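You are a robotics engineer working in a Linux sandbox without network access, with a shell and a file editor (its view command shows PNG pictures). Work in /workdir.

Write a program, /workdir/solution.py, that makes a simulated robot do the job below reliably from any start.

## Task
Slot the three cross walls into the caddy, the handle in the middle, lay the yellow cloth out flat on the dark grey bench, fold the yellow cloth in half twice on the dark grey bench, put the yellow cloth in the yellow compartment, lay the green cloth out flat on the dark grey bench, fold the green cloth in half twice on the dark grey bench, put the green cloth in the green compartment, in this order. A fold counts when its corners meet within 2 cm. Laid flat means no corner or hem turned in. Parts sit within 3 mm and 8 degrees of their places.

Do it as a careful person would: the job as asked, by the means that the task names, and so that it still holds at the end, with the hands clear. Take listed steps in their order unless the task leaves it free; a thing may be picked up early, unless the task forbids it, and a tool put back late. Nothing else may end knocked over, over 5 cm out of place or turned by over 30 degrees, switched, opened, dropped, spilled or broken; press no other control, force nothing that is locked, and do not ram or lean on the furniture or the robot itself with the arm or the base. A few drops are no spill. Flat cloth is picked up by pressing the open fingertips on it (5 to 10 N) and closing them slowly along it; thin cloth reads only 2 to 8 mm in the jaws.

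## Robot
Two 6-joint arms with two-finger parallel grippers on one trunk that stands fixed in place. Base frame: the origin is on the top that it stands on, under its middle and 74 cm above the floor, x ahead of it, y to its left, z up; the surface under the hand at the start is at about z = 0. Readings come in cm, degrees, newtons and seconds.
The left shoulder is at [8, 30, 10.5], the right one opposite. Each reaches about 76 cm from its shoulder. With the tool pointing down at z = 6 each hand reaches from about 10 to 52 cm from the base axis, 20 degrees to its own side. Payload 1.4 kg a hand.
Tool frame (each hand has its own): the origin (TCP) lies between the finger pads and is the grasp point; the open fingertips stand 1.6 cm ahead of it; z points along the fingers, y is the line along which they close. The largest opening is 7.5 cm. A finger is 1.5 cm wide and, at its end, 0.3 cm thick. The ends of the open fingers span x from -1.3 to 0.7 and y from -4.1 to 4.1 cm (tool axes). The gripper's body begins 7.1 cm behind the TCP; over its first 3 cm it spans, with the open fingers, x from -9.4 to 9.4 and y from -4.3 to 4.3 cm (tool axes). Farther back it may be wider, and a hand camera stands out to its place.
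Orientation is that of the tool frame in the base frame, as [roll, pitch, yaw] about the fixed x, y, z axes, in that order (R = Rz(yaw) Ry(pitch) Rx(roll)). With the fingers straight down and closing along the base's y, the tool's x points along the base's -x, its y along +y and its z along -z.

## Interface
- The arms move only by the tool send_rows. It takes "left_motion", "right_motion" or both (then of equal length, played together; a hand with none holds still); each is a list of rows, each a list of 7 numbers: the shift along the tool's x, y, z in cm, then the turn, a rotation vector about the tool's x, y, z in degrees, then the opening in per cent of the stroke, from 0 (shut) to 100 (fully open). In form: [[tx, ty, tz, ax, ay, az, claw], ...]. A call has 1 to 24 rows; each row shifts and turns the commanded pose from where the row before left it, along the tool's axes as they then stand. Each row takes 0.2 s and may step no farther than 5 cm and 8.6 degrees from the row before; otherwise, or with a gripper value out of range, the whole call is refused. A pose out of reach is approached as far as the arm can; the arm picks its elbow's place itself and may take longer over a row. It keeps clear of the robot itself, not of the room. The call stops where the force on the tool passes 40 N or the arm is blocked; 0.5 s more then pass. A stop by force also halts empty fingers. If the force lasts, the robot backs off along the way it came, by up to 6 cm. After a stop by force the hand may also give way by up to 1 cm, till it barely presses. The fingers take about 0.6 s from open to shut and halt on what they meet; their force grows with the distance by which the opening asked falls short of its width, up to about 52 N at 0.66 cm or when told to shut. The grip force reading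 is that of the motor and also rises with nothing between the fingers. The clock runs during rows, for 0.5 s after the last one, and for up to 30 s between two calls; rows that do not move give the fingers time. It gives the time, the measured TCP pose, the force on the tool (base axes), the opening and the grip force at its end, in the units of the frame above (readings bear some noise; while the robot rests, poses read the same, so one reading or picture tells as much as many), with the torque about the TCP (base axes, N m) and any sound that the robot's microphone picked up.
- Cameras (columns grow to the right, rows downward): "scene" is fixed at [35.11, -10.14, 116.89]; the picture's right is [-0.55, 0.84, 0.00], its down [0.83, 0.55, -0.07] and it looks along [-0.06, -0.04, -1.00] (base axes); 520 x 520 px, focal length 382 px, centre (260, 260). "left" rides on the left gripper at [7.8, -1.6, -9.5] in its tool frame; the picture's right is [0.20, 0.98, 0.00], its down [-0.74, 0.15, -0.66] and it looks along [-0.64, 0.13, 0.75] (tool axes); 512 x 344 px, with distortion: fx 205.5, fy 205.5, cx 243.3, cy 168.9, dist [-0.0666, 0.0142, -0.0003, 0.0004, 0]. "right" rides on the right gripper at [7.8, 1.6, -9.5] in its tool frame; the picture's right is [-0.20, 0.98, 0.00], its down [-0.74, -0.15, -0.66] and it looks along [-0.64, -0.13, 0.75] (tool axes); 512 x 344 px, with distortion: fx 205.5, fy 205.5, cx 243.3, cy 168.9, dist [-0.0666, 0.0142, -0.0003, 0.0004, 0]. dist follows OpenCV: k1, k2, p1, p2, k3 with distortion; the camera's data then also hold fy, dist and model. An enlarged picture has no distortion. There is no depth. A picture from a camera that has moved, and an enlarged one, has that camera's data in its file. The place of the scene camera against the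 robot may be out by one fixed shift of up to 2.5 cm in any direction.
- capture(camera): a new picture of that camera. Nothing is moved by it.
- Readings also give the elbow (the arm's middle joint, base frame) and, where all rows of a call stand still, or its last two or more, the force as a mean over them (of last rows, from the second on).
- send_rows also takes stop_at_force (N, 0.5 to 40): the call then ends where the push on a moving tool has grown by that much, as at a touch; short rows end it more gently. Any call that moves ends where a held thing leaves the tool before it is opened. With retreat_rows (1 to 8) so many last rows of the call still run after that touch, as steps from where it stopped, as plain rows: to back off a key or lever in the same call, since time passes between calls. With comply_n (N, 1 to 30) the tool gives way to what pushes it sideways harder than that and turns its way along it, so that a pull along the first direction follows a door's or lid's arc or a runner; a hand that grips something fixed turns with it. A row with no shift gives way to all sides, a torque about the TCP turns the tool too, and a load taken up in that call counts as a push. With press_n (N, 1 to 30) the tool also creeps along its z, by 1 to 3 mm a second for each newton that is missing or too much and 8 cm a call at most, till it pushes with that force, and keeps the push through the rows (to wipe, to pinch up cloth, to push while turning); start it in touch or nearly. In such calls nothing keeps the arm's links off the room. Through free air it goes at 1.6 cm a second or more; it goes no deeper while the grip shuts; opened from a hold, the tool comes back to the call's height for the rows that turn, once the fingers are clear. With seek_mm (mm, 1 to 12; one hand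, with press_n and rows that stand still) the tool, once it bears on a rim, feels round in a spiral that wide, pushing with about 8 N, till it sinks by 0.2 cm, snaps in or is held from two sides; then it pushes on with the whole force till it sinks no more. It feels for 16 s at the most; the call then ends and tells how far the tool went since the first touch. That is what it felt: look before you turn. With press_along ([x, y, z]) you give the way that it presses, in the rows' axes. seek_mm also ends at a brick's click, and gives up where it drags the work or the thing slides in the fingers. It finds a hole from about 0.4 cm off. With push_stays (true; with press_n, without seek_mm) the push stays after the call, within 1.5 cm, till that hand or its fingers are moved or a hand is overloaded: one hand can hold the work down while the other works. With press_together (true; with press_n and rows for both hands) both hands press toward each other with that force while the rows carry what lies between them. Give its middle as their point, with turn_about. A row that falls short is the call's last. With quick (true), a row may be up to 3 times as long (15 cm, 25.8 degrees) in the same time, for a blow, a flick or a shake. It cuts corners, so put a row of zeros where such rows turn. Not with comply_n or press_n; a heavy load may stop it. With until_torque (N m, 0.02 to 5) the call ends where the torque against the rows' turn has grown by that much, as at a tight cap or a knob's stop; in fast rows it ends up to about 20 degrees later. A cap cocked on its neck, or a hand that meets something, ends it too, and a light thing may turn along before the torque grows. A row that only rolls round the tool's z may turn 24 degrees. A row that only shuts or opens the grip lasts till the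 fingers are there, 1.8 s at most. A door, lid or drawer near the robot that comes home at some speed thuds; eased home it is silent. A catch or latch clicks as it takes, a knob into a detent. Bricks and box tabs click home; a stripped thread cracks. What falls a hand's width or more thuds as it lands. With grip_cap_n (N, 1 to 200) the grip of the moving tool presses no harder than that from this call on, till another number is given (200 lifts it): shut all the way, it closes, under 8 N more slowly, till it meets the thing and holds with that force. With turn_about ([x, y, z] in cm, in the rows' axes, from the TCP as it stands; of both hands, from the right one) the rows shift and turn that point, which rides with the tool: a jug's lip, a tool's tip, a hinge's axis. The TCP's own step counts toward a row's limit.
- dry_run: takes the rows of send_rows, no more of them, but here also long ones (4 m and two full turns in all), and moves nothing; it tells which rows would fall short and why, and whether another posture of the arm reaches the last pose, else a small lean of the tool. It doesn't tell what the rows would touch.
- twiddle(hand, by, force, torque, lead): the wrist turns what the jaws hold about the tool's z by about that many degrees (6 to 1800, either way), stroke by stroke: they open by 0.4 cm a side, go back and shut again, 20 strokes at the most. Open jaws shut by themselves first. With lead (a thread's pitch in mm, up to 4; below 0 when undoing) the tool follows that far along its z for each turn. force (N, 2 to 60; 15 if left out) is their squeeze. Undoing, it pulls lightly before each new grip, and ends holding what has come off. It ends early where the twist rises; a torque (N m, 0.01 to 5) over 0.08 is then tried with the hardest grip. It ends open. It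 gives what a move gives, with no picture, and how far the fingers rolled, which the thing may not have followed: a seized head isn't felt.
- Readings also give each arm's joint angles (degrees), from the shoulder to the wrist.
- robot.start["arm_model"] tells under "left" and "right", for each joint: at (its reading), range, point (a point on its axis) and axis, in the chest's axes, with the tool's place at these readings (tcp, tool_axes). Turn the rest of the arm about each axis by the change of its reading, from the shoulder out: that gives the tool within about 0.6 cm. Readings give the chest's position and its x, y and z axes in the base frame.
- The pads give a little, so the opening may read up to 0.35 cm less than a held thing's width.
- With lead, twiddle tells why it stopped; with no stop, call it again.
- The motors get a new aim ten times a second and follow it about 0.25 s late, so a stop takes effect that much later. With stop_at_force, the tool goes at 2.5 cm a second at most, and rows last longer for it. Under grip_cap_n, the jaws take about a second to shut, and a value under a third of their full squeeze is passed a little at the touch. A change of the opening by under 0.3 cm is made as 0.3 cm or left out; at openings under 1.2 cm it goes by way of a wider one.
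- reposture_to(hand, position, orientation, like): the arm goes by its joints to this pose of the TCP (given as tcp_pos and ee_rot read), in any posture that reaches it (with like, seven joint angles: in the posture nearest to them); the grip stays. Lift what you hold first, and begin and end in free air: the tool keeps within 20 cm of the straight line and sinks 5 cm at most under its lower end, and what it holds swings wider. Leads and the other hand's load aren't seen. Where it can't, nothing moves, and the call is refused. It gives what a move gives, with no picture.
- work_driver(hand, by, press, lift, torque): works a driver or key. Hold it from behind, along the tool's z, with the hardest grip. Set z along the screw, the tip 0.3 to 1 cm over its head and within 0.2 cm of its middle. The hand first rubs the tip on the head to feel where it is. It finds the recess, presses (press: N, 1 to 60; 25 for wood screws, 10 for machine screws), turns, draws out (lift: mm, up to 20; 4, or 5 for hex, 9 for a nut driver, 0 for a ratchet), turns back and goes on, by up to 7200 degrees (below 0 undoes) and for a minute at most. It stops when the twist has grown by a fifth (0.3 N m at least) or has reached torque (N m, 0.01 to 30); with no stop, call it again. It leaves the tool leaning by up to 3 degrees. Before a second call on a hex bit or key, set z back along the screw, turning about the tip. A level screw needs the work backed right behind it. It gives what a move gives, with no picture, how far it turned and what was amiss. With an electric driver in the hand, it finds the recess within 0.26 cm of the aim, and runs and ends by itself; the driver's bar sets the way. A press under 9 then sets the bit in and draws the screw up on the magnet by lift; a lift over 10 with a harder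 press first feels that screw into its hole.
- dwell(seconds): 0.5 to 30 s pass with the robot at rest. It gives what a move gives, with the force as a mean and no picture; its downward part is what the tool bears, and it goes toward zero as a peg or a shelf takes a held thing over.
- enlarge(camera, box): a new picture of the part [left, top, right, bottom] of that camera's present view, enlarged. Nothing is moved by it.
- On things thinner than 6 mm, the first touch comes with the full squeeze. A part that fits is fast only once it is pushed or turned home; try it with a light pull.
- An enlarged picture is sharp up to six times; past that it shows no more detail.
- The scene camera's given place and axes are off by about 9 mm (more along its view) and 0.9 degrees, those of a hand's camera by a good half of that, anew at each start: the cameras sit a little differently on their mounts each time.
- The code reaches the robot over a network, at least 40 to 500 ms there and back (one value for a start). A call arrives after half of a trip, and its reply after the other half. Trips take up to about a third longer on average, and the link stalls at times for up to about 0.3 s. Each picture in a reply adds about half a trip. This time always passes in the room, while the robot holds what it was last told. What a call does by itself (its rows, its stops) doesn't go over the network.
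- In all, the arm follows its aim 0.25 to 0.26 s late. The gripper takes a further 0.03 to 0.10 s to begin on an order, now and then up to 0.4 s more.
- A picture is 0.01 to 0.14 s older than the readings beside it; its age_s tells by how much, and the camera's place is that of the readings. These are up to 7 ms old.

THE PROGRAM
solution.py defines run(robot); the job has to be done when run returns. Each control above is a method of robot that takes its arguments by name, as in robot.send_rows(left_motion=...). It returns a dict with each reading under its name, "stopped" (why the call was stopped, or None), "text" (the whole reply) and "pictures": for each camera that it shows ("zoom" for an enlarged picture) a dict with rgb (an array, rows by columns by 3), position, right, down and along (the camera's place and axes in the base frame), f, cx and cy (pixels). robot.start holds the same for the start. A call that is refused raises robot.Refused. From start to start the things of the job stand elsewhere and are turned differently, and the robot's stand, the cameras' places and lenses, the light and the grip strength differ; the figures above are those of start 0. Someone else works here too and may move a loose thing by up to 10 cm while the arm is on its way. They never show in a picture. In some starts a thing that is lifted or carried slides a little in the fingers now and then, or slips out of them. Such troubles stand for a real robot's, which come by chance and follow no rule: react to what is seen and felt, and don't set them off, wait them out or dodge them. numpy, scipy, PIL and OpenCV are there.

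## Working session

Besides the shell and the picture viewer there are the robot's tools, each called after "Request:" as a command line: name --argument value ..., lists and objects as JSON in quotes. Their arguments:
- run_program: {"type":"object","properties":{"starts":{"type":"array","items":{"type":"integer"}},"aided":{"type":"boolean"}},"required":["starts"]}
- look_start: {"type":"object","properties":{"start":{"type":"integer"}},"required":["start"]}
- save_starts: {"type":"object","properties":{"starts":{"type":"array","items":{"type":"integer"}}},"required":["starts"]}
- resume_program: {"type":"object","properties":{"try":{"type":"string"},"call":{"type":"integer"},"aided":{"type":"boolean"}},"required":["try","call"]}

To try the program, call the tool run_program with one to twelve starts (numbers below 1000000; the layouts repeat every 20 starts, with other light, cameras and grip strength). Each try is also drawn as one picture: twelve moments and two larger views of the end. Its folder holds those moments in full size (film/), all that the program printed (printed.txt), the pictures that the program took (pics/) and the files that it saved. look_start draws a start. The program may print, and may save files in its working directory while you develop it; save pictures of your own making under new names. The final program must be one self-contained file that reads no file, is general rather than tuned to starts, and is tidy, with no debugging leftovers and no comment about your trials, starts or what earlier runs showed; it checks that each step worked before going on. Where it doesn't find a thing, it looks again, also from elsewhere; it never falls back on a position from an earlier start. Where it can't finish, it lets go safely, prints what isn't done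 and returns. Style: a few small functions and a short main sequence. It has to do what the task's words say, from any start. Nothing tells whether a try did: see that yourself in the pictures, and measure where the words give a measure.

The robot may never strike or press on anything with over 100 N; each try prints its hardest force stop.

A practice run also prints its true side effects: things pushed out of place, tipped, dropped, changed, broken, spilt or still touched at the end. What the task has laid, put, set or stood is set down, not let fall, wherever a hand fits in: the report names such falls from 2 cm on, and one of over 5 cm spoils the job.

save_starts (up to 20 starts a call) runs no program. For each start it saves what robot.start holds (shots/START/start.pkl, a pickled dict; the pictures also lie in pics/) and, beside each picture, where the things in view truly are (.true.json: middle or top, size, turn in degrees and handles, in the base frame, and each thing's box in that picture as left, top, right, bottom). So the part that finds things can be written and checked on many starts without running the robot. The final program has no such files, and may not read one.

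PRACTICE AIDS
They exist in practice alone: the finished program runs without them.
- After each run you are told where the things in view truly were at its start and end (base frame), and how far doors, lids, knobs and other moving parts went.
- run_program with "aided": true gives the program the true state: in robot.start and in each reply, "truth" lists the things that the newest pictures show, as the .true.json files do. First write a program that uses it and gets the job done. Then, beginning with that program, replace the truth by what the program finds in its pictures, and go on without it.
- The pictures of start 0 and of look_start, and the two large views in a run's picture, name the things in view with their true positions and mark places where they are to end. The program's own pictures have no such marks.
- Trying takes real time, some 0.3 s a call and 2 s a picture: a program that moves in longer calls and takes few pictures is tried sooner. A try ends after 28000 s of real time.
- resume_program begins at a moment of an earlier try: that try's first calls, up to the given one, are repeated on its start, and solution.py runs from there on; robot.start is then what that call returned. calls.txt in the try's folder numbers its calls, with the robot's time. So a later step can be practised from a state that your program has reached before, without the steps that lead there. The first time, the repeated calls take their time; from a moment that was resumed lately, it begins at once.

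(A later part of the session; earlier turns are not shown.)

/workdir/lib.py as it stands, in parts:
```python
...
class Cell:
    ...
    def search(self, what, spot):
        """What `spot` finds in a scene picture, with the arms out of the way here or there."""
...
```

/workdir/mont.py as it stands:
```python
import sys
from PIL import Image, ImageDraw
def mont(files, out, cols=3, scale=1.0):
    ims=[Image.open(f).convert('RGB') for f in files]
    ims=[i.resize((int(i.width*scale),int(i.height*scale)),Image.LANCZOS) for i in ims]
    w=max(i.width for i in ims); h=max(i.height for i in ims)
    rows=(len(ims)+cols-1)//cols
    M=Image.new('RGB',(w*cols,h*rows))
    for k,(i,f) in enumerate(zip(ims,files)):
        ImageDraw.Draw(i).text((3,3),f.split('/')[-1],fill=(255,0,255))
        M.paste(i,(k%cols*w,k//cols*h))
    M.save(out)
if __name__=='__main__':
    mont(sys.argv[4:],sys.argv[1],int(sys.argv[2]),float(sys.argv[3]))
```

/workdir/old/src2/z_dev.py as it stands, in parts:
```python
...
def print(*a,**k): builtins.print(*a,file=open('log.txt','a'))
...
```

```bash
cd /workdir; cat src/g_walls.py src/z_dev.py e41.py mk.sh; diff old/src15/h_cloth.py src/h_cloth.py
```

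```text
# ---------------------------------------------------------------- the walls

HOVER, WALL_OPENING, WALL_WIDTHS = 4.6, 2.6, (.25, .7)
BACK = -15.  # the hand keeps in front of this x, clear of the room's wall


def holds_wall(arm):
    return arm.opening == 0 and WALL_WIDTHS[0] < arm.width < WALL_WIDTHS[1]


def plan_grasp(cell, wall, goal):
    """The cost, the hand's pose on the wall and the turns of wall and goal, for the best grasp that suits both; or None."""
    arm, found = cell.right, []
    spots = [(0, 0, 3.7), (2, 0, 3.7)] if wall.high[:, 2].max() > 4 else [(0, 0, 1.8)]
    for spot, lean, *flips in itertools.product(spots, range(0, 46, 3), (0, 180), (0, 180)):
        grasp = np.array(spot), tool(0, lean)
        ends = [(body.origin, body.axes @ turn(flip * UP)) for body, flip in zip((wall, goal), flips)]
        poses = [carried(grasp, ORIGIN, end) for end in ends]
        margin = min(arm.margin(*raised(pose, height)) for pose in poses for height in (0, HOVER + 1))
        lenses = [arm.eye.carried(ORIGIN, pose).origin for pose in poses]
        room = min(min(dist(lens, arm.base) - 9.8, cell.caddy.gap(lens) - 3) for lens in lenses)
        if margin > 4 and room > 0:
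            found.append((lean + 30 * spot[0] + 10 * max(2 - room, 0) + max(18 - margin, 0), grasp, *flips))
    return min(found, key=lambda plan: plan[0], default=None)


def grip(arm, holder, pose, look_at, opening, widths):
    """Close the fingers at `pose` on a part of `holder`, corrected by what `look_at` makes of the hand's picture."""
    arm.move(*arm.route(*raised(pose, HOVER), 12, opening))
    pose = carried(pose, holder.pose, look_at(look(arm)).pose)
    arm.move(*arm.route(*raised(pose, 2.5), 0)[-2:], step=2)
    arm.move(pose, step=1.3)
    settle(arm, tries=1)
    log(arm, 'before grip')  # dev
    arm.move((None, None, 0), (None, None, 0), grip=1.5)
    log(arm, 'gripped')  # dev
    if not widths[0] < arm.width < widths[1]:
        arm.move((None, None, opening), ())
        raise Lost('the fingers missed')
    return pose


def watch_slot(cell, goal):
    """Bring the left camera to where it sees the slot from the side, and find the caddy in its picture."""
    arm, corners = cell.left, np.r_[goal.corners(), goal.corners() + 7 * UP]
    arm.move(*arm.route(*viewpoint(arm, corners, lambda way: 2 * min(abs(way @ goal.axes[:, 1]), .7), clear=13), 13, 0))
    cell.watched = cell.caddy
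    for points, off in ((None, .6), (np.r_[corners + 5 * X, corners - 5 * X], .15)):
        view = look(arm, points)
        cell.watched, share = fit(view, cell.watched, freedoms(view.origin, off * np.eye(3), 2 * off * np.eye(3)), cell.screens())
        note(f'   watch share {share:.2f} {cell.watched.origin - cell.caddy.origin} {turn_of(cell.watched.axes @ cell.caddy.axes.T)}')  # dev
        keep(view, [cell.watched], cell.screens())  # dev
    if share < SEEN:
        raise Lost('the caddy is not where it was')
    if max(map(dist, cell.watched.corners(), cell.caddy.corners())) > .7:
        cell.caddy = upright(cell.watched)


def tilted(wall, pivot, angle):
    return wall.carried((pivot, np.eye(3)), (pivot, turn(angle * wall.axes[:, 1])))


def sight_wall(cell, wall, caddy, doubt=1., guesses=None):
    """The wall, which is in or over the caddy, where the left camera shows it along its length and in height."""
    corners = np.r_[wall.corners() + max(doubt, 1) * UP, wall.corners() * [1, 1, 0]]
    view = look(cell.left, np.r_[corners + 4 * X, corners - 4 * X])
    others = [wall.carried(caddy.pose, cell.watched.pose), *cell.screens()]
    fits = [fit(view, cell.watched, on_bench(cell.watched, off, off), others) for off in (.04, .4)]
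    cell.watched = fits[fits[1][1] > 1.15 * fits[0][1]][0]
    keep(view, [cell.watched], others)  # dev
    view, pivot, (along, across, up) = view.carried(cell.watched.pose, caddy.pose), cell.right.pose[0], wall.axes.T
    ways = freedoms(pivot, [.6 * doubt * along, .03 * across, .4 * doubt * up], [2.5 * doubt * across, .2 * up])
    found, share = wall, 0.
    for i, guess in enumerate(guesses or [tilted(wall, pivot, angle * doubt) for angle in (0, -3, 3, -7, 7, -11, 11)]):
        if guesses or i < 3 or share < 1.5 * SEEN:
            found, share = max((found, share), (new := fit(view, guess, ways, [caddy, *cell.screens()])), key=lambda each: each[1])
            note(f'    guess {i} share {new[1]:.2f} ends {A(*[new[0].point(e, 0, 0)[2] - wall.origin[2] for e in (-9, 9)])}')  # dev
    note(f'   shares {fits[0][1]:.2f} {fits[1][1]:.2f} {share:.2f} moved {(found.origin - wall.origin) @ wall.axes} {turn_of(wall.axes.T @ found.axes)}')  # dev
    keep(view, [found], [caddy] + cell.screens())  # dev
    if share < SEEN:
        raise Lost('the wall is not to be seen')
    return found


def in_plane(wall, goal):
    """The wall, put in the plane of its slot."""
    tip, axes = carried(wall.pose, goal.pose, ORIGIN)
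    return wall.placed(*carried((tip * [1, 0, 1], turn(turn_of(axes) * Y)), ORIGIN, goal.pose))


def offset_of(wall, goal):
    """How far the wall's worse end is from its goal along its length, across it and in height."""
    return np.abs([(wall.point(end, 0, 0) - goal.point(end, 0, 0)) @ goal.axes for end in (-10, 10)]).max(0)


def level_wall(cell, wall, gripped):
    """Press a wall that has tilted in the fingers on a free part of the bench, till it sits level again."""
    def room(stand):
        return min(body.gap(stand.point(x, 0, 2)) for body in (cell.caddy, cell.rest) for x in range(-18, 13, 3))

    arm, level = cell.right, wall.placed(gripped.axes @ (wall.origin @ wall.axes), gripped.axes)
    stands = [level.placed(at(arm.base + 32 * heading(angle)), turn(angle * UP)) for angle in range(30, -31, -5)]
    pose = carried(ORIGIN, level.pose, max(stands, key=lambda stand: min(room(stand), 6)).pose)
    note('  levelling', pose[0])  # dev
    arm.move(*arm.route(*raised(pose, 7), pose[0][2] + 11), step=2.5, spin=5)
    arm.move(pose, step=.7)
    bear([arm], PRESS)
    log(arm, 'levelled')  # dev
    bear([arm], 0)
    return level


def align_wall(cell, wall, goal):
    """Bring the held wall right over its slot; gives the wall in the hand's axes and the caddy as the hand sees it."""
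    arm = cell.right
    for attempt in range(5):
        caddy, pose = cell.locate(look(arm), cell.caddy, [wall.carried(ORIGIN, arm.pose)]), arm.pose
        if attempt == 1:
            wall = sight_wall(cell, wall.carried(ORIGIN, pose), caddy).carried(pose, ORIGIN)
        held, over = wall.carried(ORIGIN, pose), goal.placed(*raised(goal.carried(cell.caddy.pose, caddy.pose).pose, HOVER))
        note(f'  align off {offset_of(held, over)} true {true_wall(cell, goal)}')  # dev
        if attempt and (offset_of(held, over) < (.25, .2, .6)).all():
            break
        arm.move(carried(pose, held.pose, over.pose), step=1.5, spin=3)
        settle(arm, within=.1, tries=2)
    return wall, caddy


def enter_slot(cell, wall, seat, caddy, drift, twist):
    """Lower the held wall, swaying it across the slot's mouth; tells whether both its ends went in."""
    arm, across = cell.right, seat.axes[:, 1]
    tip, axes = carried(ORIGIN, wall.pose, seat.pose)
    arm.move((tip + 2 * UP - drift * across, axes), step=.5)
    log(arm, 'mouth')  # dev
    sways = (1.9, 1, 1), (1.8, -1, -1), (1.7, 1, -1), (1.6, -1, 1), (1.3, 0, 0), (.9, 0, 0)
    arm.move(*[(tip + height * UP + (.45 * sway - drift) * across, turn(twist * swing * UP) @ axes)
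               for height, sway, swing in sways], step=.4)
    log(arm, 'half down')  # dev
    if arm.pose[0][2] > tip[2] + 2.1:
        return False
    seen = sight_wall(cell, in_plane(wall.carried(ORIGIN, arm.pose), seat), caddy)
    note(f'  half off {offset_of(seen, seat)} {(seen.origin - seat.origin) @ seat.axes} true {true_wall(cell, seat)}')  # dev
    return offset_of(seen, seat)[2] < 2.1


def sink_wall(cell, wall, goal, seat):
    """Let the wall sink in its slots; while one end stays up, shift it toward the other. Tells whether it is home."""
    arm = cell.right
    for _ in range(4):
        arm.move((None, None, WALL_OPENING), (), raised(carried(ORIGIN, wall.pose, seat.pose), .4), grip=1)
        caddy = cell.locate(look(arm), cell.caddy, [seat])
        seat = goal.carried(cell.caddy.pose, caddy.pose)
        perched = [tilted(seat.placed(seat.point(-.3 * end, 0, 0), seat.axes), seat.point(9 * end, 0, 0), 3.1 * end) for end in (-1, 1)]
        seen = sight_wall(cell, seat, caddy, .45, [seat, *perched, seat.placed(*raised(seat.pose, 1))])
        back, front = (seen.point(end, 0, 0)[2] - seat.origin[2] for end in (-9, 9))
        note(f'  sunk {back:.2f} {front:.2f} {(seen.origin - seat.origin) @ seat.axes} true {true_wall(cell, seat)}')  # dev
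        if max(back, front) < .5:
            return True
        arm.move(raised(carried(ORIGIN, wall.pose, seat.pose), .4))
        arm.move((None, None, 0), (), grip=1.5)
        arm.move((arm.aim[0] + .8 * np.sign(back - front) * seat.axes[:, 0],), (), step=.2)
    return False


def seat_wall(cell, gripped, index, flip):
    """Bring a wall (given in the hand's axes, as it was gripped) home in its slot."""
    watch_slot(cell, cell.slot(index))
    arm, goal, wall, drift = cell.right, cell.slot(index, flip), gripped, 0.
    tip, axes = carried(ORIGIN, wall.pose, goal.pose)
    arm.move(*arm.route(tip + (HOVER + 3) * UP, axes, tip[2] + 10), step=2.5, spin=5)
    if not holds_wall(arm):
        arm.move((tip + HOVER * UP, None, WALL_OPENING))
        if sink_wall(cell, wall, goal, goal.carried(cell.caddy.pose, cell.locate(look(arm), cell.caddy, [goal]).pose)):
            return
        arm.move((tip + (HOVER + 1) * UP,), step=1)
    for attempt in range(9):
        arm.move((), (), (), ())
        held = wall.carried(ORIGIN, arm.pose)
        wall = sight_wall(cell, held, cell.locate(look(arm), cell.caddy, [held]), 2.5).carried(arm.pose, ORIGIN)
        if np.linalg.norm(turn_of(gripped.axes.T @ wall.axes)) > 6.5:
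            wall = level_wall(cell, wall, gripped)
            tip, axes = carried(ORIGIN, wall.pose, goal.pose)
            arm.move(*arm.route(tip + (HOVER + 3) * UP, axes, tip[2] + 10), step=2.5, spin=5)
            continue
        wall, caddy = align_wall(cell, wall, goal)
        seat = goal.carried(cell.caddy.pose, caddy.pose)
        if enter_slot(cell, wall, seat, caddy, drift, min(2 * attempt, 2.5)) and sink_wall(cell, wall, goal, seat):
            return
        held = wall.carried(ORIGIN, arm.pose)
        seat = goal.carried(cell.caddy.pose, cell.locate(look(arm), cell.caddy, [held]).pose)
        drift = np.clip(drift + .6 * (held.origin - seat.origin) @ seat.axes[:, 1], -.6, .6)
        note(f'  stuck drift {drift:.2f} true {true_wall(cell, goal)}')  # dev
        tip, axes = carried(ORIGIN, wall.pose, seat.pose)
        arm.move((tip + 2 * UP, axes), (tip + (HOVER + 1) * UP,), step=1)
    raise Trouble('a wall does not go down in its slot')


def choose_wall(cell, index):
    """The place in the rest of a wall for this slot, and the plan for it; an awkward rest is set straight first."""
    for attempt in range(2):
        plans = {place: plan for place in cell.waiting if bool(place) == bool(index)
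                 if (plan := plan_grasp(cell, PLACES[place].placed(cell.rest.point(0, place, .5), cell.rest.axes), cell.slot(index)))}
        if plans:
            return min(plans.items(), key=lambda item: item[1][0])
        if attempt or not index:
            raise Trouble('no grasp suits both the rest and the slot')
        place = at([30, cell.caddy.origin[1] - 25])
        move_rest(cell, place, [angle for angle in range(0, 360, 20)
                                if plan_grasp(cell, END_WALL.placed(place + .5 * UP, turn(angle * UP)), cell.slot(index))])


def take_wall(cell, index):
    """Lift a wall for this slot out of the rest; gives it in the hand's axes, and the turn that it is to have in the slot."""
    arm = cell.right
    place, (_, grasp, turned, flip) = choose_wall(cell, index)
    note(f'== slot {index} place {place} grasp {grasp[0]} lean {np.degrees(np.arcsin(grasp[1][0, 2])):.0f}')  # dev
    start = cell.rest.point(0, place, .5), cell.rest.axes @ turn(turned * UP)
    pose = grip(arm, cell.rest, carried(grasp, ORIGIN, start), lambda view: cell.locate(view, cell.rest, [cell.caddy]),
                WALL_OPENING, WALL_WIDTHS)
    arm.move(raised(pose, HOVER), step=1.5)
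    cell.waiting.remove(place)
    cell.rest = rest_with(cell.waiting).placed(*cell.rest.pose)
    return PLACES[place].carried(grasp, ORIGIN), flip


def slot_wall(cell, index):
    """Take a wall from the rest and put it in this slot."""
    wall, flip = cell.persist(take_wall, index)
    cell.persist(seat_wall, wall, index, flip)
    cell.right.move(raised(cell.right.aim, 6), step=2)
    cell.slotted.append(index)
    note(f'  released {true_wall(cell, cell.slot(index))}')  # dev


def move_rest(cell, place, angles=range(0, 360, 15)):
    """Carry the rest, by one of its rails, to this place and one of these angles."""
    arm, rest, found = cell.right, cell.rest, []
    for rail, yaw, lean, goal in itertools.product((-4.8, 4.8), (-90, 90), (0, 10, 20), [turn(a * UP) for a in angles]):
        grasp = np.array([rail, 0, .75]), tool(yaw, lean)
        poses = [carried(grasp, ORIGIN, end) for end in (rest.pose, (place, goal))]
        margin = min(arm.margin(*pose) for pose in poses)
        room = min(min(dist(pose[0], arm.base) - 6, dist(arm.eye.carried(ORIGIN, pose).origin, arm.base)) for pose in poses)
        rolls = [arm.attitude(*pose)[2] for pose in poses]
        back = min(tip[0] - abs(axes[0]) @ [9.4, 4.3, 0] for tip, axes in poses)
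        found.append((min(margin, 6) + min(room, 14) + 3 * min(back - BACK, 0) - lean / 10 - np.ptp(rolls) / 90, len(found), *poses))
    _, _, start, end = max(found)
    note(f'== move rest {start[0]} {arm.attitude(*start)} -> {end[0]} {arm.attitude(*end)}')  # dev
    pose = grip(arm, rest, start, lambda view: cell.locate(view, rest, [cell.caddy]), 3.6, (1.2, 2))
    try:
        arm.move(*arm.route(*raised(end, 1), 2.6), step=2, spin=4)
        arm.move(raised(end, -.1), step=.8)
    finally:
        cell.rest = upright(rest.carried(start, arm.pose))
        arm.move((at(arm.aim[0], end[0][2] - .1),), (None, None, 3.6), (None, None, 3.6), (at(arm.aim[0], 6.7),), step=2, grip=1)
        cell.rest = upright(cell.locate(look(arm), cell.rest, [cell.caddy]))
import time, pickle, builtins, traceback
np.set_printoptions(precision=2, suppress=True, linewidth=200)
T0=time.time(); DEV={'n':0,'truth':{},'t':0,'calls':0}
def note(*a): builtins.print(*a,file=open('log.txt','a'))
def A(*v): return np.array(v,float)
class Spy:
    def __init__(s,robot): s.r=robot; s.start=robot.start; s.Refused=robot.Refused; s.see(robot.start)
    def see(s,r):
        if r.get('truth') is not None and r.get('pictures'):
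            DEV['truth']=r['truth']
            for t in r['truth']:
                if t['name'] in ('cloth caddy','wall rest'):
< truncated lines 270-277 >
...'])[:150])
            if 'out of reach' in r.get('text',''): note('   TEXT',DEV['calls'],[l[:500] for l in r['text'].split('\n') if 'reach' in l])
            return r
        return f
def log(a,what=''):
    p,R=a.pose
    note(f"  {what} {a.name[0]} t={DEV['t']} c={DEV['calls']} real={time.time()-T0:.0f} tip={p} d={p-a.aim[0]} dR={turn_of(R@a.aim[1].T).round(1)} F={a.read('wrist_force')} w={a.width}")
def things(name): return [t for t in DEV['truth'] if t['name']==name]
def true_wall(cell,goal):
    W=things('end wall')+things('handle wall'); C=things('cloth caddy')
    if not W or not C: return None
    w=min(W,key=lambda t:dist(t['centre'],goal.origin)); c=C[0]; R=turn(wrap(c['yaw']-90,180)*UP)
    d=(A(*w['centre'])-at(c['centre']))@R; d[0]=wrap(d[0],PITCH); d[2]-=.5+w['size'][2]/2
    return f"{d} yaw {wrap(w['yaw']-c['yaw'],180):.0f} tilt {w['tilt']} z {w['foot_top_z']} caddy {c['centre'][:2]} {c['yaw']}"
def keep_image(im,tag=''):
    DEV['n']+=1; cv2.imwrite(f"k{DEV['n']:03d}_{DEV['calls']}{tag}.jpg",np.ascontiguousarray(im[...,::-1]))
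def keep(v,bodies,others=()):
    im=v.rgb.copy()
    for b in bodies:
        for u in outline(v,b,list(others),.4)[1]:
            x,y=u.round().astype(int); im[y,x]=(255,0,255)
    keep_image(im)
def safe(f,*a,**k):
    try: return f(*a,**k)
    except Trouble as e: note('   TROUBLE',e)
def true_cloth(cell,colour,patch=None):
    T=things(colour+' cloth'); C=things('cloth caddy') or [DEV.get('cad')]
    if not T: return 'unseen'
    c=DEV['cad']=C[0]; t=T[0]
    P=np.array([carried((A(*p),np.eye(3)),(at(c['centre']),turn(wrap(c['yaw']-90,180)*UP)),cell.caddy.pose)[0] for p in t['own_corners']])
    D=sorted(np.linalg.norm(a-b) for a,b in itertools.combinations(P,2))
    s=f"TRUE open {t['lies_open']} top {t['top_z']} d {A(*D).round(1)} corners {' '.join(str(p.round(1)) for p in P)}"
    if patch is not None and D[0]>20: s+=f" err {A(*[min(dist(p,q) for p in P) for q in patch.corners]).round(1)}"
    return s
PAR={}
def keep_patch(v,patch,marks=None):
    DEV['view']=v; g=ground_grid(patch.origin-22,patch.origin+22,.11)[::-1,::-1]; im=v.sample(g)
    if marks is None and patch.size.max()<18: cv2.imwrite(f"p{DEV['n']+1:03d}.png",v.sample(patch.origin+ground_grid((-10,-10),(10,10),.07,.5)@patch.axes.T)[...,::-1])
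    for c in patch.corners if marks is None else marks: cv2.circle(im,tuple(int(x) for x in ((g[0,0]-c)[1::-1]/.11)),3,(255,0,255),1)
    keep_image(im,'c' if marks is None else 'n')
class _P(pickle.Pickler):
    def persistent_id(s,o):
        if isinstance(o,type) and globals().get(o.__name__) is o: return o.__name__
        if isinstance(o,Spy): return 'ROBOT'
def _new(c): return c.__new__(c)
class _P2(_P):
    def reducer_override(s,o):
        if not isinstance(o,type) and globals().get(type(o).__name__) is type(o): return (object.__new__,(type(o),),o.__dict__)
        return NotImplemented
def mark(cell,name,**extra):
    note(f"## {name} call {DEV['calls']+DEV.get('base',0)} t={DEV['t']}")
    with open(f'cp_{name}.pkl','wb') as f: _P2(f).dump((cell,extra,DEV['calls']+DEV.get('base',0),DEV.get('cad')))
def restore(robot,run,name):
    spy=Spy(robot)
    class U(pickle.Unpickler):
        def persistent_load(s,k): return spy if k=='ROBOT' else globals()[k]
    import glob
    cell,extra,DEV['base'],DEV['cad']=U(open(f'/workdir/runs/{run}/cp_{name}.pkl','rb')).load()
    for a in cell.arms: a.__dict__.setdefault('push',0.)
    DEV["cell"]=cell; return cell,extra
def true_corners(cell,colour):
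    T=things(colour+' cloth'); C=things('cloth caddy') or [DEV.get('cad')]
    if not T: return None
    c=DEV['cad']=C[0]
    return np.array([carried((A(*p),np.eye(3)),(at(c['centre']),turn(wrap(c['yaw']-90,180)*UP)),cell.caddy.pose)[0] for p in T[0]['own_corners']])
def zoom(arm,tag):
    p=arm.pose[0]; keep_image(look(arm,np.array([p+A(x,y,z) for x in (-7,7) for y in (-4,4) for z in (-3,3)])).rgb,tag)
def tr(tag,arms=(),close=False):
    import json
    frame=DEV['F']
    cell=DEV['cell']; colour=DEV['colour']
    for a in arms:
        if close and len(arms)>1: zoom(a,tag[:2]+a.name[0])
        else: keep_image(look(a).rgb,tag[:2]+a.name[0])
    if not things(colour+' cloth') or (not arms and tag in ('ironed',)): cell.overhead()
    P=true_corners(cell,colour)
    if P is None: return note('  ',tag,'unseen')
    T=turn(frame[1]*UP); P=(P-at(frame[0]))@T
    D=sorted(np.linalg.norm(a-b) for a,b in itertools.combinations(P,2))
    note(f"   {tag:8s} w {A(*[a.width for a in cell.arms])} d {A(*D).round(1)} P {' '.join(str(p.round(1)) for p in P)}")
    d=dict(tag=tag,stage=DEV.get('stage'),colour=colour,par=dict(PAR),n=DEV['n'],P=P,tips=[(a.pose[0]-at(frame[0]))@T for a in cell.arms],w=[a.width for a in cell.arms],top=things(colour+' cloth')[0]['top_z'])
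    open('rec.jsonl','a').write(json.dumps(d,default=lambda o:np.round(o,2).tolist())+'\n')
def resume(robot,runs):
    import glob,re
    t=robot.start['t']; c=[]
    for r in runs:
        for f in glob.glob(f'/workdir/runs/{r}_start*/log.txt'):
            for m in re.finditer(r'^## (\S+) call (\d+) t=(\S+)',open(f).read(),re.M): c.append((abs(float(m[3])-t),f.split('/')[-2],m[1]))
    _,run,name=min(c); note('resumed',run,name,t,_)
    cell,extra=restore(robot,run,name); DEV['colour']='green' if 'green' in name else 'yellow'
    return cell,extra,run,name


def run(robot):
    cell=DEV['cell']=Cell(Spy(robot))
    rng=np.random.default_rng(int(robot.start['pictures']['scene']['rgb'].astype(int).sum()))
    pick=lambda *v: v[rng.integers(len(v))]
    def stage(name,**par): DEV['stage']=name; PAR.clear(); PAR.update(par); note('PAR',name,par)
    try:
        survey(cell); cell.find_rest(); home=cell.rest.pose
        for index in (0,1,-1): slot_wall(cell,index)
        cell.persist(move_rest,A(-10,-40.7,0))
        for colour in ('yellow','green'):
            DEV['colour']=colour; mark(cell,colour)
            try:
                stage('flat'); p=lay_flat(cell,colour); mark(cell,colour+'flat',p=p)
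                stage('once'); p=fold_once(cell,colour,p); mark(cell,colour+'once',p=p)
                stage('twice',path=pick('low','mid','arc'),depth=4.3); p=fold_twice(cell,colour,p); mark(cell,colour+'twice',p=p)
                stage('in',depth=pick(2.3,3,3.7)); put_in(cell,colour,p); mark(cell,colour+'in')
            except Trouble as e:
                note('TROUBLE',e,traceback.format_exc()); cell.let_go(); return
    except Exception: note(traceback.format_exc())
cd /workdir; cat src/[a-y]_*.py src/z_dev.py $1 > solution.py
32c32,34
<         return self.area > (SIDE - .8 * slack) ** 2 and self.sides.min() > SIDE - slack
---
>         """Whether the outline lacks no more than `slack` of a side, and none of its corners is cut off."""
>         return (self.area > (SIDE - .6 * slack) ** 2 and self.sides.min() > SIDE - slack
>                 and max(self.filled(corner, 2.5) for corner in self.corners) < .38)
170c172
<     held = {arm: (at(arm.pose[0], tip[2]), axes) for arm, (tip, axes) in spots.items()}
---
>     held, thickness = {arm: (at(arm.pose[0], tip[2]), axes) for arm, (tip, axes) in spots.items()}, min(arm.width for arm in spots)
172c174
<     if min(arm.width for arm in spots) < least:
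---
>     if thickness < least or min(arm.width for arm in spots) < HELD:
233,235c235
<     """Lower the held hems, so that each comes to lie at its pose, let them go and smooth them out."""
<     haul(along(hems, way, (-depth - 2, 2.5, tilt), (-depth, 1.5, tilt)), step=1.)
<     tr('down', hems)  # dev
---
>     """Let go of hems that are held low, `depth` short of their poses, and smooth them out to there."""
238d237
<     tr('ironed')  # dev
284,285c283,284
<     arm, yaw = cell.right, patch.angle + 90 * (patch.size[0] > 1.4 * patch.size[1])
<     yaw += 180 * round((bearing(patch.origin - arm.base) - by / 2 - yaw) / 180)
---
>     arm = cell.right
>     yaw = patch.angle + 90 * round((bearing(patch.origin - arm.base) - by / 2 - patch.angle) / 90)
295c294
< def bring(cell, colour, patch, goal, angle):
---
> def bring(cell, colour, patch, goal, angle, slack=2.):
297,298c296,297
<     for _ in range(4):
<         if dist(patch.origin, goal) < 2 and abs(patch.angle - angle) < 8:
---
>     for _ in range(5):
>         if dist(patch.origin, goal) < slack and abs(patch.angle - angle) < 4 * slack:
332a332
>     haul(along(line(-23.5, taut, 10), -X, (-5.3, 2.5, 12), (-3.3, 1.5, 12)), step=1.)
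336a337,341
> def work_place(cell):
>     """Where the cloths are folded: beside the caddy, in reach of both hands."""
>     return at([cell.right.base[0] + 26.5, cell.caddy.origin[1] - 17.5 - SIDE / 2])
> 
> 
338,340c343,344
<     """Bring the cloth, flat and square, to where both hands reach it."""
<     goal, expected = at([cell.right.base[0] + 26.5, cell.caddy.origin[1] - 16.5 - SIDE / 2]), at([25, -62])
<     tugs = 0
---
>     """Bring the cloth, flat and square, to the work place."""
>     goal, expected, tugs = work_place(cell), at([25, -62]), 0
347c351
<             elif patch.lies_flat(3) and not patch.lies_flat() and tugs < 2:
---
>             elif patch.area > .8 * SIDE ** 2 and not patch.lies_flat(1.7) and tugs < 3:
350c354
<             elif not patch.lies_flat(1.5):
---
>             elif not patch.lies_flat(2.3):
365c369
<     arms, way, opening = cell.arms, -patch.axes[:, 0], 5.
---
>     arms, way, opening = cell.arms, patch.axes[:, 0], 5.
367c371
<     sides = dict(zip(arms, (patch.corners[[0, 1]], patch.corners[[3, 2]])))
---
>     sides = dict(zip(arms, (patch.corners[[1, 0]], patch.corners[[2, 3]])))
377c381
<     DEV['F'] = (patch.origin, patch.angle); tr('before')  # dev
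---
>     DEV['F'] = (patch.origin, patch.angle + 180); tr('before')  # dev
379c383
<     tr('pinched', arms)  # dev
---
>     tr('pinched', arms[:1])  # dev
381c385
<     haul(along(held, way, (0, 4, 0), (0, 8, 4), (-3, hang + 1.5, 10), (-4, hang + 3, 12)), step=1.4)
---
>     haul(along(held, way, (0, 4, 0), (0, 8, 0), (-3, hang + 1.5, 0), (-12, hang + 3, 5)), step=1.4)
383,387c387,390
<     haul(along(held, way, (-2, hang + .8, 12), (2.5, hang - .8, 16), (6.5, hang - 3, 20), (11.5, 3, 20), (13.5, .8, 20)), step=1.2)
<     tr('down')  # dev
<     drive(along(held, way, (13.5 + PAR['shift'], PAR['z'], 20, PAR['open'])), grip=.8)
<     drive(along({arm: (tip - inward[arm], axes) for arm, (tip, axes) in held.items()}, way, (13.2 + PAR['shift'], 7, 10), (6, 10, 5)), step=2)
<     strip = see_cloth(cell, colour, patch.origin + 7 * way)
---
>     haul(along(held, way, (-10, hang + .8, 10), (-5.5, hang - .8, 16), (-1.5, hang - 3, 20), (3.5, 3, 20), (5.5, .8, 20)), step=1.2)
>     drive(along(held, way, (6.7, 1.2, 20, 3)), grip=.8)
>     drive(along({arm: (tip - inward[arm], axes) for arm, (tip, axes) in held.items()}, way, (6.4, 7, 10), (0, 10, 5)), step=2)
>     strip = see_cloth(cell, colour, patch.origin, patch.angle + 180)
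391a395,406
> def take_end(cell, colour, strip, inset):
>     """Pinch up the strip's right end near its two corners, while the left hand pins the other end."""
>     way, inward = -strip.axes[:, 1], -strip.axes[:, 0]
>     pin(cell.left, (strip.corners[3] + 2.5 * inward - 2 * way + .1 * UP, tool(bearing(-way), 20)))
>     try:
>         return take_hems(cell, colour, {cell.right: (strip.corners[0], tool(bearing(inward), 5))}, way, inset, PAR['depth'],
>                          force=11, least=.26, stack=.15)[cell.right]
>     finally:
>         unpin(cell.left)
>         cell.stand_aside(right=None)
> 
> 
393,395c408,409
<     """Turn the strip, take its far end near the two corners, carry it over and lay it on the near end."""
<     arm, depth, inset = cell.right, 4.3, 4.
<     place = at([arm.base[0] + 26.5, cell.caddy.origin[1] - 21.5])
---
>     """Carry the strip's right end over and lay it on the left end, corners on corners."""
>     arm, inset, short = cell.right, 4., 3.1
397c411
<         patch = bring(cell, colour, patch, place, -90)
---
>         patch = bring(cell, colour, patch, work_place(cell), 180, 4)
400,401c414
<             start, axes = take_hems(cell, colour, {arm: (patch.corners[0], tool(patch.angle + 180, 5))}, -patch.axes[:, 1],
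<                                     inset, depth, force=11, least=.28, stack=.15)[arm]
---
>             start, axes = take_end(cell, colour, patch, inset)
407,410c420,422
<             patch = see_cloth(cell, colour, place, -90)
<     way, inward = -patch.axes[:, 1], -patch.axes[:, 0]
<     hem = patch.corners[3] + inset * inward
<     run = dist(start, hem) - depth - .6
---
>             patch = see_cloth(cell, colour, work_place(cell), 180)
>     way, inward, corner = -patch.axes[:, 1], -patch.axes[:, 0], patch.corners[3]
>     run = dist(start, corner + inset * inward) - 4.9
413c425
<     for doubt, steps in ((6, ((-depth - 6.5, 6.5, 18), (-depth - 4, 4, 18))), (2.5, ())):
---
>     for doubt, steps in zip((6, 2.5, 1.5), (*PATHS[PAR['path']], [(-short, 1.5, 18)])):
415,423c427,437
<             hem = sight_hem(cell, look(arm), colour, hem - inset * inward, way, inward, inset, doubt)
<         if steps:
<             haul(along({arm: (hem, axes)}, way, *steps), step=1.2)
<     lay_hems({arm: (hem + .45 * inward, axes)}, way, depth - 1.7)
<     corner = {arm: (hem + (1.5 - inset) * inward, axes)}
<     drive(along(corner, way, (-7, 4.5, 0), (-7, 1.5, 0)), step=1.5)
<     iron(corner, way)
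<     arm.move((hem - 10 * way - 3 * inward + 11 * UP,), step=2.5)
<     packet = see_cloth(cell, colour, patch.origin + 7 * way)
---
>             corner = sight_hem(cell, look(arm), colour, corner, way, inward, .3, doubt) - .3 * inward
>         tr(f'sight{doubt}')  # dev
>         hem = {arm: (corner + (inset + .25) * inward, axes)}
>         haul(along(hem, way, *steps), step=1.2)
>     tr('down', [arm])  # dev
>     lay_hems(hem, way, short)
>     edge = {arm: (corner + 1.5 * inward, axes)}
>     drive(along(edge, way, (-7, 4.5, 0), (-7, 1.5, 0)), step=1.5)
>     iron(edge, way)
>     arm.move((corner - 10 * way + inward + 11 * UP,), step=2.5)
>     packet = see_cloth(cell, colour, patch.origin + 7 * way, bearing(-way))
427a442,446
> PATHS = dict(low=([(-10.8, 6.5, 18), (-8.3, 4, 18)], [(-5, 2.5, 18), (-3.6, 1.8, 18)]),
>              mid=([(-10.6, 8.3, 18), (-7.6, 6.2, 18)], [(-5.6, 4, 18), (-3.6, 2.3, 18)]),
>              arc=([(-10, 9, 18), (-7, 7.3, 18)], [(-5, 5.3, 18), (-3.6, 2.8, 18)]))
> 
> 
433c452
< def scoop(cell, patch):
---
> def scoop(cell, patch, depth):
435c454
<     left, right, wide, gap, depth = *cell.arms, 3.2, 1.7, 2.1
---
>     left, right, wide, gap = *cell.arms, 3.2, 1.7
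451c470
<     if left.width < 2 * HELD:
---
>     if left.width < HELD:
461c480
<     DEV['F'] = (middle, yaw + 90); tr('hung', [arm])  # dev
---
>     DEV['F'] = (middle, yaw + 90)  # dev
463d481
<     tr('laid', [arm])  # dev
478c496
<             scoop(cell, patch)
---
>             scoop(cell, patch, PAR['depth'] + .7 * attempt)
```

```bash
cd /workdir; for s in 136 141; do echo == $s; grep -n -A14 "greenin" runs/079_start$s/log.txt | cut -c1-220; tail -12 runs/079_start$s/log.txt | cut -c1-220; done; echo; cat runs/079_start*/log.txt runs/080_start*/log.txt | grep "hem \[" | grep "hidden False held True" | python3 -c "
import sys,re,numpy as np
v=np.array([[float(x) for x in re.search(r'\[(.*?)\]',l)[1].split()] for l in sys.stdin]); d=np.linalg.norm(v,axis=1); print(len(d),np.sort(d)[-25:].round(1))"; cat runs/079_start*/log.txt runs/080_start*/log.txt | grep "hem \[" | sed 's/.*hidden/hidden/' | sort | uniq -c
```

```text
== 136
286:## greenin call 449 t=797.6
287-== move rest [ -6.31 -42.46   0.75] [ -0.     0.   -13.87] -> [ 28.99 -13.1    0.75] [ -0.     0.   -35.61]
288-   locate share 0.41 moved [-0.06 -0.08  0.28] [-0.01  0.04  0.16]
289-  before grip r t=805.6 c=454 real=1315 tip=[ -6.66 -42.9    1.02] d=[-0.3  -0.37 -0.01] dR=[-0.7  0.6 -0.1] F=[-1.3 -1.4  0.3] w=3.6
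290-  gripped r t=807.3 c=455 real=1316 tip=[ -6.62 -42.9    0.99] d=[-0.25 -0.37 -0.04] dR=[-0.7  0.4 -0.3] F=[-0.6  0.3  0.4] w=1.49
291-   STOP 456 stopped in row 19 (right hand): the held thing left the tool; the commanded pose is now the measured one
292-   SHIFT wall rest [  -9.6  -39.9 -121. ] [  2.  -51.8 -71. ] call 459
293-   locate share 0.23 moved [-1.83  1.94  0.1 ] [  0.01  -0.03 -11.02]
294-RETRY move_rest Slipped('stopped in row 19 (right hand): the held thing left the tool; the commanded pose is now the measured one')
295-   locate share 0.65 moved [-0.53 -0.51 -0.08] [0.05 0.2  0.2 ]
296-== move rest [  6.06 -50.18   0.75] [ -0.     0.   -18.54] -> [ 38.11 -16.07   0.75] [ -0.     0.   131.51]
297-   locate share 0.45 moved [-0.26 -0.64  0.1 ] [-0.03  0.03  0.77]
298-  before grip r t=846.3 c=477 real=1352 tip=[  5.85 -51.09   0.79] d=[ 0.07 -0.33 -0.06] dR=[-0.9 -0.1  0. ] F=[-0.8  2.6 -0.9] w=3.6
299-  gripped r t=848.3 c=478 real=1359 tip=[  5.88 -51.13   0.8 ] d=[ 0.1  -0.37 -0.05] dR=[-0.9 -0.2 -0.2] F=[-0.8  0.5  0.9] w=1.49
300-   SHIFT wall rest [  2.  -51.8 -71. ] [ 33.9 -14.8 -96. ] call 483
   STOP 456 stopped in row 19 (right hand): the held thing left the tool; the commanded pose is now the measured one
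   SHIFT wall rest [  -9.6  -39.9 -121. ] [  2.  -51.8 -71. ] call 459
   locate share 0.23 moved [-1.83  1.94  0.1 ] [  0.01  -0.03 -11.02]
RETRY move_rest Slipped('stopped in row 19 (right hand): the held thing left the tool; the commanded pose is now the measured one')
   locate share 0.65 moved [-0.53 -0.51 -0.08] [0.05 0.2  0.2 ]
== move rest [  6.06 -50.18   0.75] [ -0.     0.   -18.54] -> [ 38.11 -16.07   0.75] [ -0.     0.   131.51]
   locate share 0.45 moved [-0.26 -0.64  0.1 ] [-0.03  0.03  0.77]
  before grip r t=846.3 c=477 real=1352 tip=[  5.85 -51.09   0.79] d=[ 0.07 -0.33 -0.06] dR=[-0.9 -0.1  0. ] F=[-0.8  2.6 -0.9] w=3.6
  gripped r t=848.3 c=478 real=1359 tip=[  5.88 -51.13   0.8 ] d=[ 0.1  -0.37 -0.05] dR=[-0.9 -0.2 -0.2] F=[-0.8  0.5  0.9] w=1.49
   SHIFT wall rest [  2.  -51.8 -71. ] [ 33.9 -14.8 -96. ] call 483
   locate share 0.36 moved [0.17 0.51 0.24] [-0.04  0.06  0.2 ]
## end call 484 t=864.8
== 141
313:## greenin call 476 t=787.7
314-== move rest [ -6.4  -42.26   0.75] [ -0.     0.   -15.51] -> [ 16.34 -13.34   0.75] [-0.    0.   -7.64]
315-   locate share 0.19 moved [-1.    0.07  0.06] [-0.    0.03  0.73]
316-  before grip r t=795.1 c=481 real=1201 tip=[ -7.26 -42.05   2.01] d=[0.12 0.09 1.21] dR=[ 0.4 -0.4  0.2] F=[-1.8 -0.4 23.1] w=3.58
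317-  gripped r t=796.9 c=482 real=1202 tip=[ -6.83 -42.3    2.1 ] d=[ 0.54 -0.16  1.3 ] dR=[-0.3 -1.3 -0.2] F=[ 0.1 -0.2 17.1] w=0.0
318-RETRY move_rest Lost('the fingers missed')
319-   SHIFT wall rest [  -9.9  -40.1 -120. ] [ -10.7  -39.2 -121. ] call 489
320-   locate share 0.61 moved [-0.28  0.18 -0.05] [ 0.1  -0.24  1.05]
321-== move rest [ -6.5  -41.42   0.75] [ -0.     0.   -17.26] -> [ 25.1  -17.28   0.75] [ -0.     0.   147.86]
322-   locate share 0.34 moved [-0.91 -0.36  0.  ] [ 0.01 -0.03 -0.22]
323-  before grip r t=831.8 c=502 real=1232 tip=[ -7.23 -41.33   1.17] d=[0.19 0.47 0.42] dR=[ 1. -0.  0.] F=[ 0.2 -0.7 12.2] w=3.58
324-  gripped r t=833.2 c=503 real=1233 tip=[ -7.14 -41.44   1.2 ] d=[0.29 0.36 0.45] dR=[ 0.7 -0.2 -0.6] F=[ 0.2 -1.9 10.5] w=1.52
325-   SHIFT wall rest [ -10.7  -39.2 -121. ] [ 20.1 -17.  -96. ] call 508
326-   locate share 0.33 moved [-0.1  -0.29  0.32] [-0.09  0.05  0.06]
327-## end call 509 t=849.9
  before grip r t=795.1 c=481 real=1201 tip=[ -7.26 -42.05   2.01] d=[0.12 0.09 1.21] dR=[ 0.4 -0.4  0.2] F=[-1.8 -0.4 23.1] w=3.58
  gripped r t=796.9 c=482 real=1202 tip=[ -6.83 -42.3    2.1 ] d=[ 0.54 -0.16  1.3 ] dR=[-0.3 -1.3 -0.2] F=[ 0.1 -0.2 17.1] w=0.0
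RETRY move_rest Lost('the fingers missed')
   SHIFT wall rest [  -9.9  -40.1 -120. ] [ -10.7  -39.2 -121. ] call 489
   locate share 0.61 moved [-0.28  0.18 -0.05] [ 0.1  -0.24  1.05]
== move rest [ -6.5  -41.42   0.75] [ -0.     0.   -17.26] -> [ 25.1  -17.28   0.75] [ -0.     0.   147.86]
   locate share 0.34 moved [-0.91 -0.36  0.  ] [ 0.01 -0.03 -0.22]
  before grip r t=831.8 c=502 real=1232 tip=[ -7.23 -41.33   1.17] d=[0.19 0.47 0.42] dR=[ 1. -0.  0.] F=[ 0.2 -0.7 12.2] w=3.58
  gripped r t=833.2 c=503 real=1233 tip=[ -7.14 -41.44   1.2 ] d=[0.29 0.36 0.45] dR=[ 0.7 -0.2 -0.6] F=[ 0.2 -1.9 10.5] w=1.52
   SHIFT wall rest [ -10.7  -39.2 -121. ] [ 20.1 -17.  -96. ] call 508
   locate share 0.33 moved [-0.1  -0.29  0.32] [-0.09  0.05  0.06]
## end call 509 t=849.9

295 [1.1 1.1 1.2 1.2 1.2 1.2 1.2 1.2 1.2 1.2 1.3 1.3 1.3 1.3 1.4 1.4 1.4 1.5
 1.7 1.8 1.9 2.  2.  2.  2.1]
     19 hidden False held False
    295 hidden False held True
      4 hidden True held True
```

```bash
cd /workdir; tail -30 runs/080_start152/log.txt | cut -c1-200; ls runs/080_start152 | tail -20; ls runs/080_start152/pics | tail; cat mockc.py | head -80; cat ov.sh
```

```text
  sunk 0.00 0.12 [-0.05 -0.    0.07] true [ 0.1  -0.1   0.05] yaw 0 tilt 0 z [0.5, 4.0] caddy [25.9, 5.5] 90.0
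  released [ 0.1  -0.1   0.05] yaw 0 tilt 0 z [0.5, 4.0] caddy [25.9, 5.5] 90.0
== move rest [ 25.15 -26.9    0.75] [  -0.      0.   -104.41] -> [ -5.2  -40.7    0.75] [ -0.     0.   -46.31]
   locate share 0.15 moved [ 0.39 -0.51  0.02] [ 0.03  0.01 -0.47]
RETRY move_rest Lost('a part is not where it was')
   locate share 0.35 moved [ 0.34 -0.29  0.02] [-0.03 -0.16  0.64]
== move rest [ 25.52 -27.31   0.75] [  -0.      0.   -106.17] -> [ -5.2  -40.7    0.75] [ -0.     0.   -46.31]
   locate share 0.15 moved [ 0.03  0.02 -0.02] [ 0.02  0.02 -0.54]
RETRY move_rest Lost('a part is not where it was')
   locate share 0.38 moved [-0.54 -0.29 -0.07] [0.02 0.07 0.65]
== move rest [ 25.44 -27.3    0.75] [  -0.      0.   -105.62] -> [ -5.2  -40.7    0.75] [ -0.     0.   -46.31]
   locate share 0.15 moved [ 0.01 -0.01 -0.02] [ 0.02  0.02 -0.16]
Traceback (most recent call last):
  File "solution.py", line 1708, in run
    cell.persist(move_rest,A(-10,-40.7,0))
    ~~~~~~~~~~~~^^^^^^^^^^^^^^^^^^^^^^^^^^
  File "solution.py", line 783, in persist
    return step(self, *what)
  File "solution.py", line 1072, in move_rest
    pose = grip(arm, rest, start, lambda view: cell.locate(view, rest, [cell.caddy]), 3.6, (1.2, 2))
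  File "solution.py", line 854, in grip
    pose = carried(pose, holder.pose, look_at(look(arm)).pose)
                                      ~~~~~~~^^^^^^^^^^^
  File "solution.py", line 1072, in <lambda>
    pose = grip(arm, rest, start, lambda view: cell.locate(view, rest, [cell.caddy]), 3.6, (1.2, 2))
                                               ~~~~~~~~~~~^^^^^^^^^^^^^^^^^^^^^^^^^^
  File "solution.py", line 754, in locate
    raise Lost('a part is not where it was')
<run_path>.Lost: a part is not where it was

k041_100.jpg
k042_100.jpg
k043_101.jpg
k044_105.jpg
k045_106.jpg
k046_106.jpg
k047_109.jpg
k048_109.jpg
k049_111.jpg
k050_112.jpg
k051_112.jpg
k052_115.jpg
k053_123.jpg
k054_128.jpg
k055_136.jpg
k056_141.jpg
log.txt
pics
printed.txt
solution.py
155_right.json
155_right.png
163_scene.json
163_scene.png
164_zoom.json
164_zoom.png
166_scene.json
166_scene.png
169_right.json
169_right.png
# whole pipeline offline, with a made-up cloth
import sys,pickle,os,numpy as np
from mock import Mock
def go(n,show):
    g={}; exec(open('/workdir/solution.py').read(),g); os.chdir('/workdir'); m=Mock(n)
    os.makedirs('/tmp/mock',exist_ok=True); os.chdir('/tmp/mock'); os.system('rm -f *')
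    fit0=g['fit']
    g['fit']=lambda v,b,w,o=(),**k: fit0(v,b,w,o,**k) if v.size[0]==v.size[1] else (b,.5)
    g['Arm'].width=property(lambda a: float(a.read('gripper_width')) if a.read('gripper_width')>.25 else type('W',(float,),{'__lt__':lambda s,o:o>.3,'__gt__':lambda s,o:True})(.4))
    g['solve_errors']=lambda arms,s,c:(c,[1]*6)
    S={}
    def see(cell,colour,expected,toward=0.):
        cell.stand_aside(); st=g['DEV']['stage']; k=S[colour,st]=S.get((colour,st),0)+1; g['DEV']['view']=None
        s={'flat':(28.4,28.4),'once':(14.2,28.4),'twice':(14,14.1),'in':(14,14)}[st]; ang=toward-ANG
        if st=='flat' and k>1: expected=np.array([32.5,-26.1,0])
        if st=='flat' and k==1: ang=30
        if st=='flat' and k==2: s=(SP,SP); expected=np.array([43-SP/2,-23.5,0])
        G=g['ground_grid']((-s[0]/2-1,-s[1]/2-1),(s[0]/2+1,s[1]/2+1),.2); mask=(abs(G[...,0])<s[0]/2)&(abs(G[...,1])<s[1]/2)
        return g['Patch'](G@g['turn']([0,0,-ang])+expected,mask,toward)
    g['see_cloth']=see; g['sight_hem']=lambda cell,v,c,corner,o,i,s,d=0:corner+i*s; g['tr']=g['keep_patch']=g['cloth_patch']=lambda *a:None
    if SKIP: g['slot_wall']=lambda cell,i:(cell.slotted.append(i),cell.waiting.pop(),setattr(cell,'rest',g['rest_with'](cell.waiting).placed(*cell.rest.pose)))
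    g['run'](m); L=[l for l in open('log.txt') if l.startswith(('##','== move','Trou','  File','RETRY',' spread','   span','   STOP','   TEXT')) or 'Error' in l or 'Trouble' in l]; print(n,''.join(L)[-show:])
ANG=float(os.environ.get('ANG',0)); SKIP=int(os.environ.get('SKIP',1)); SP=float(os.environ.get('SP',20))
for n in sys.argv[2:]: go(int(n),int(sys.argv[1]))
for d in runs/$1_start*; do echo "-- ${d#*start} stuck $(grep -c stuck $d/log.txt) $(grep -E "RETRY|TROUBLE|Error|TEXT| tug| spread" $d/log.txt | cut -c1-${2:-110} | tr '\n' ';') $(grep '^## ' $d/log.txt | tail -1)"; done
```

```bash
cd /workdir; ls runs/079_start141/k*_48*.jpg runs/079_start141/k*_479*.jpg runs/079_start141/k*_50*.jpg; python3 mont.py v/m.png 2 1.4 runs/080_start152/k056_141.jpg $(ls runs/079_start141/k*_479*.jpg runs/079_start141/k*_478*.jpg runs/079_start141/k*_50*.jpg 2>/dev/null | head -3)
```

```text
runs/079_start141/k119_508.jpgls: cannot access 'runs/079_start141/k*_48*.jpg': No such file or directory
ls: cannot access 'runs/079_start141/k*_479*.jpg': No such file or directory
```

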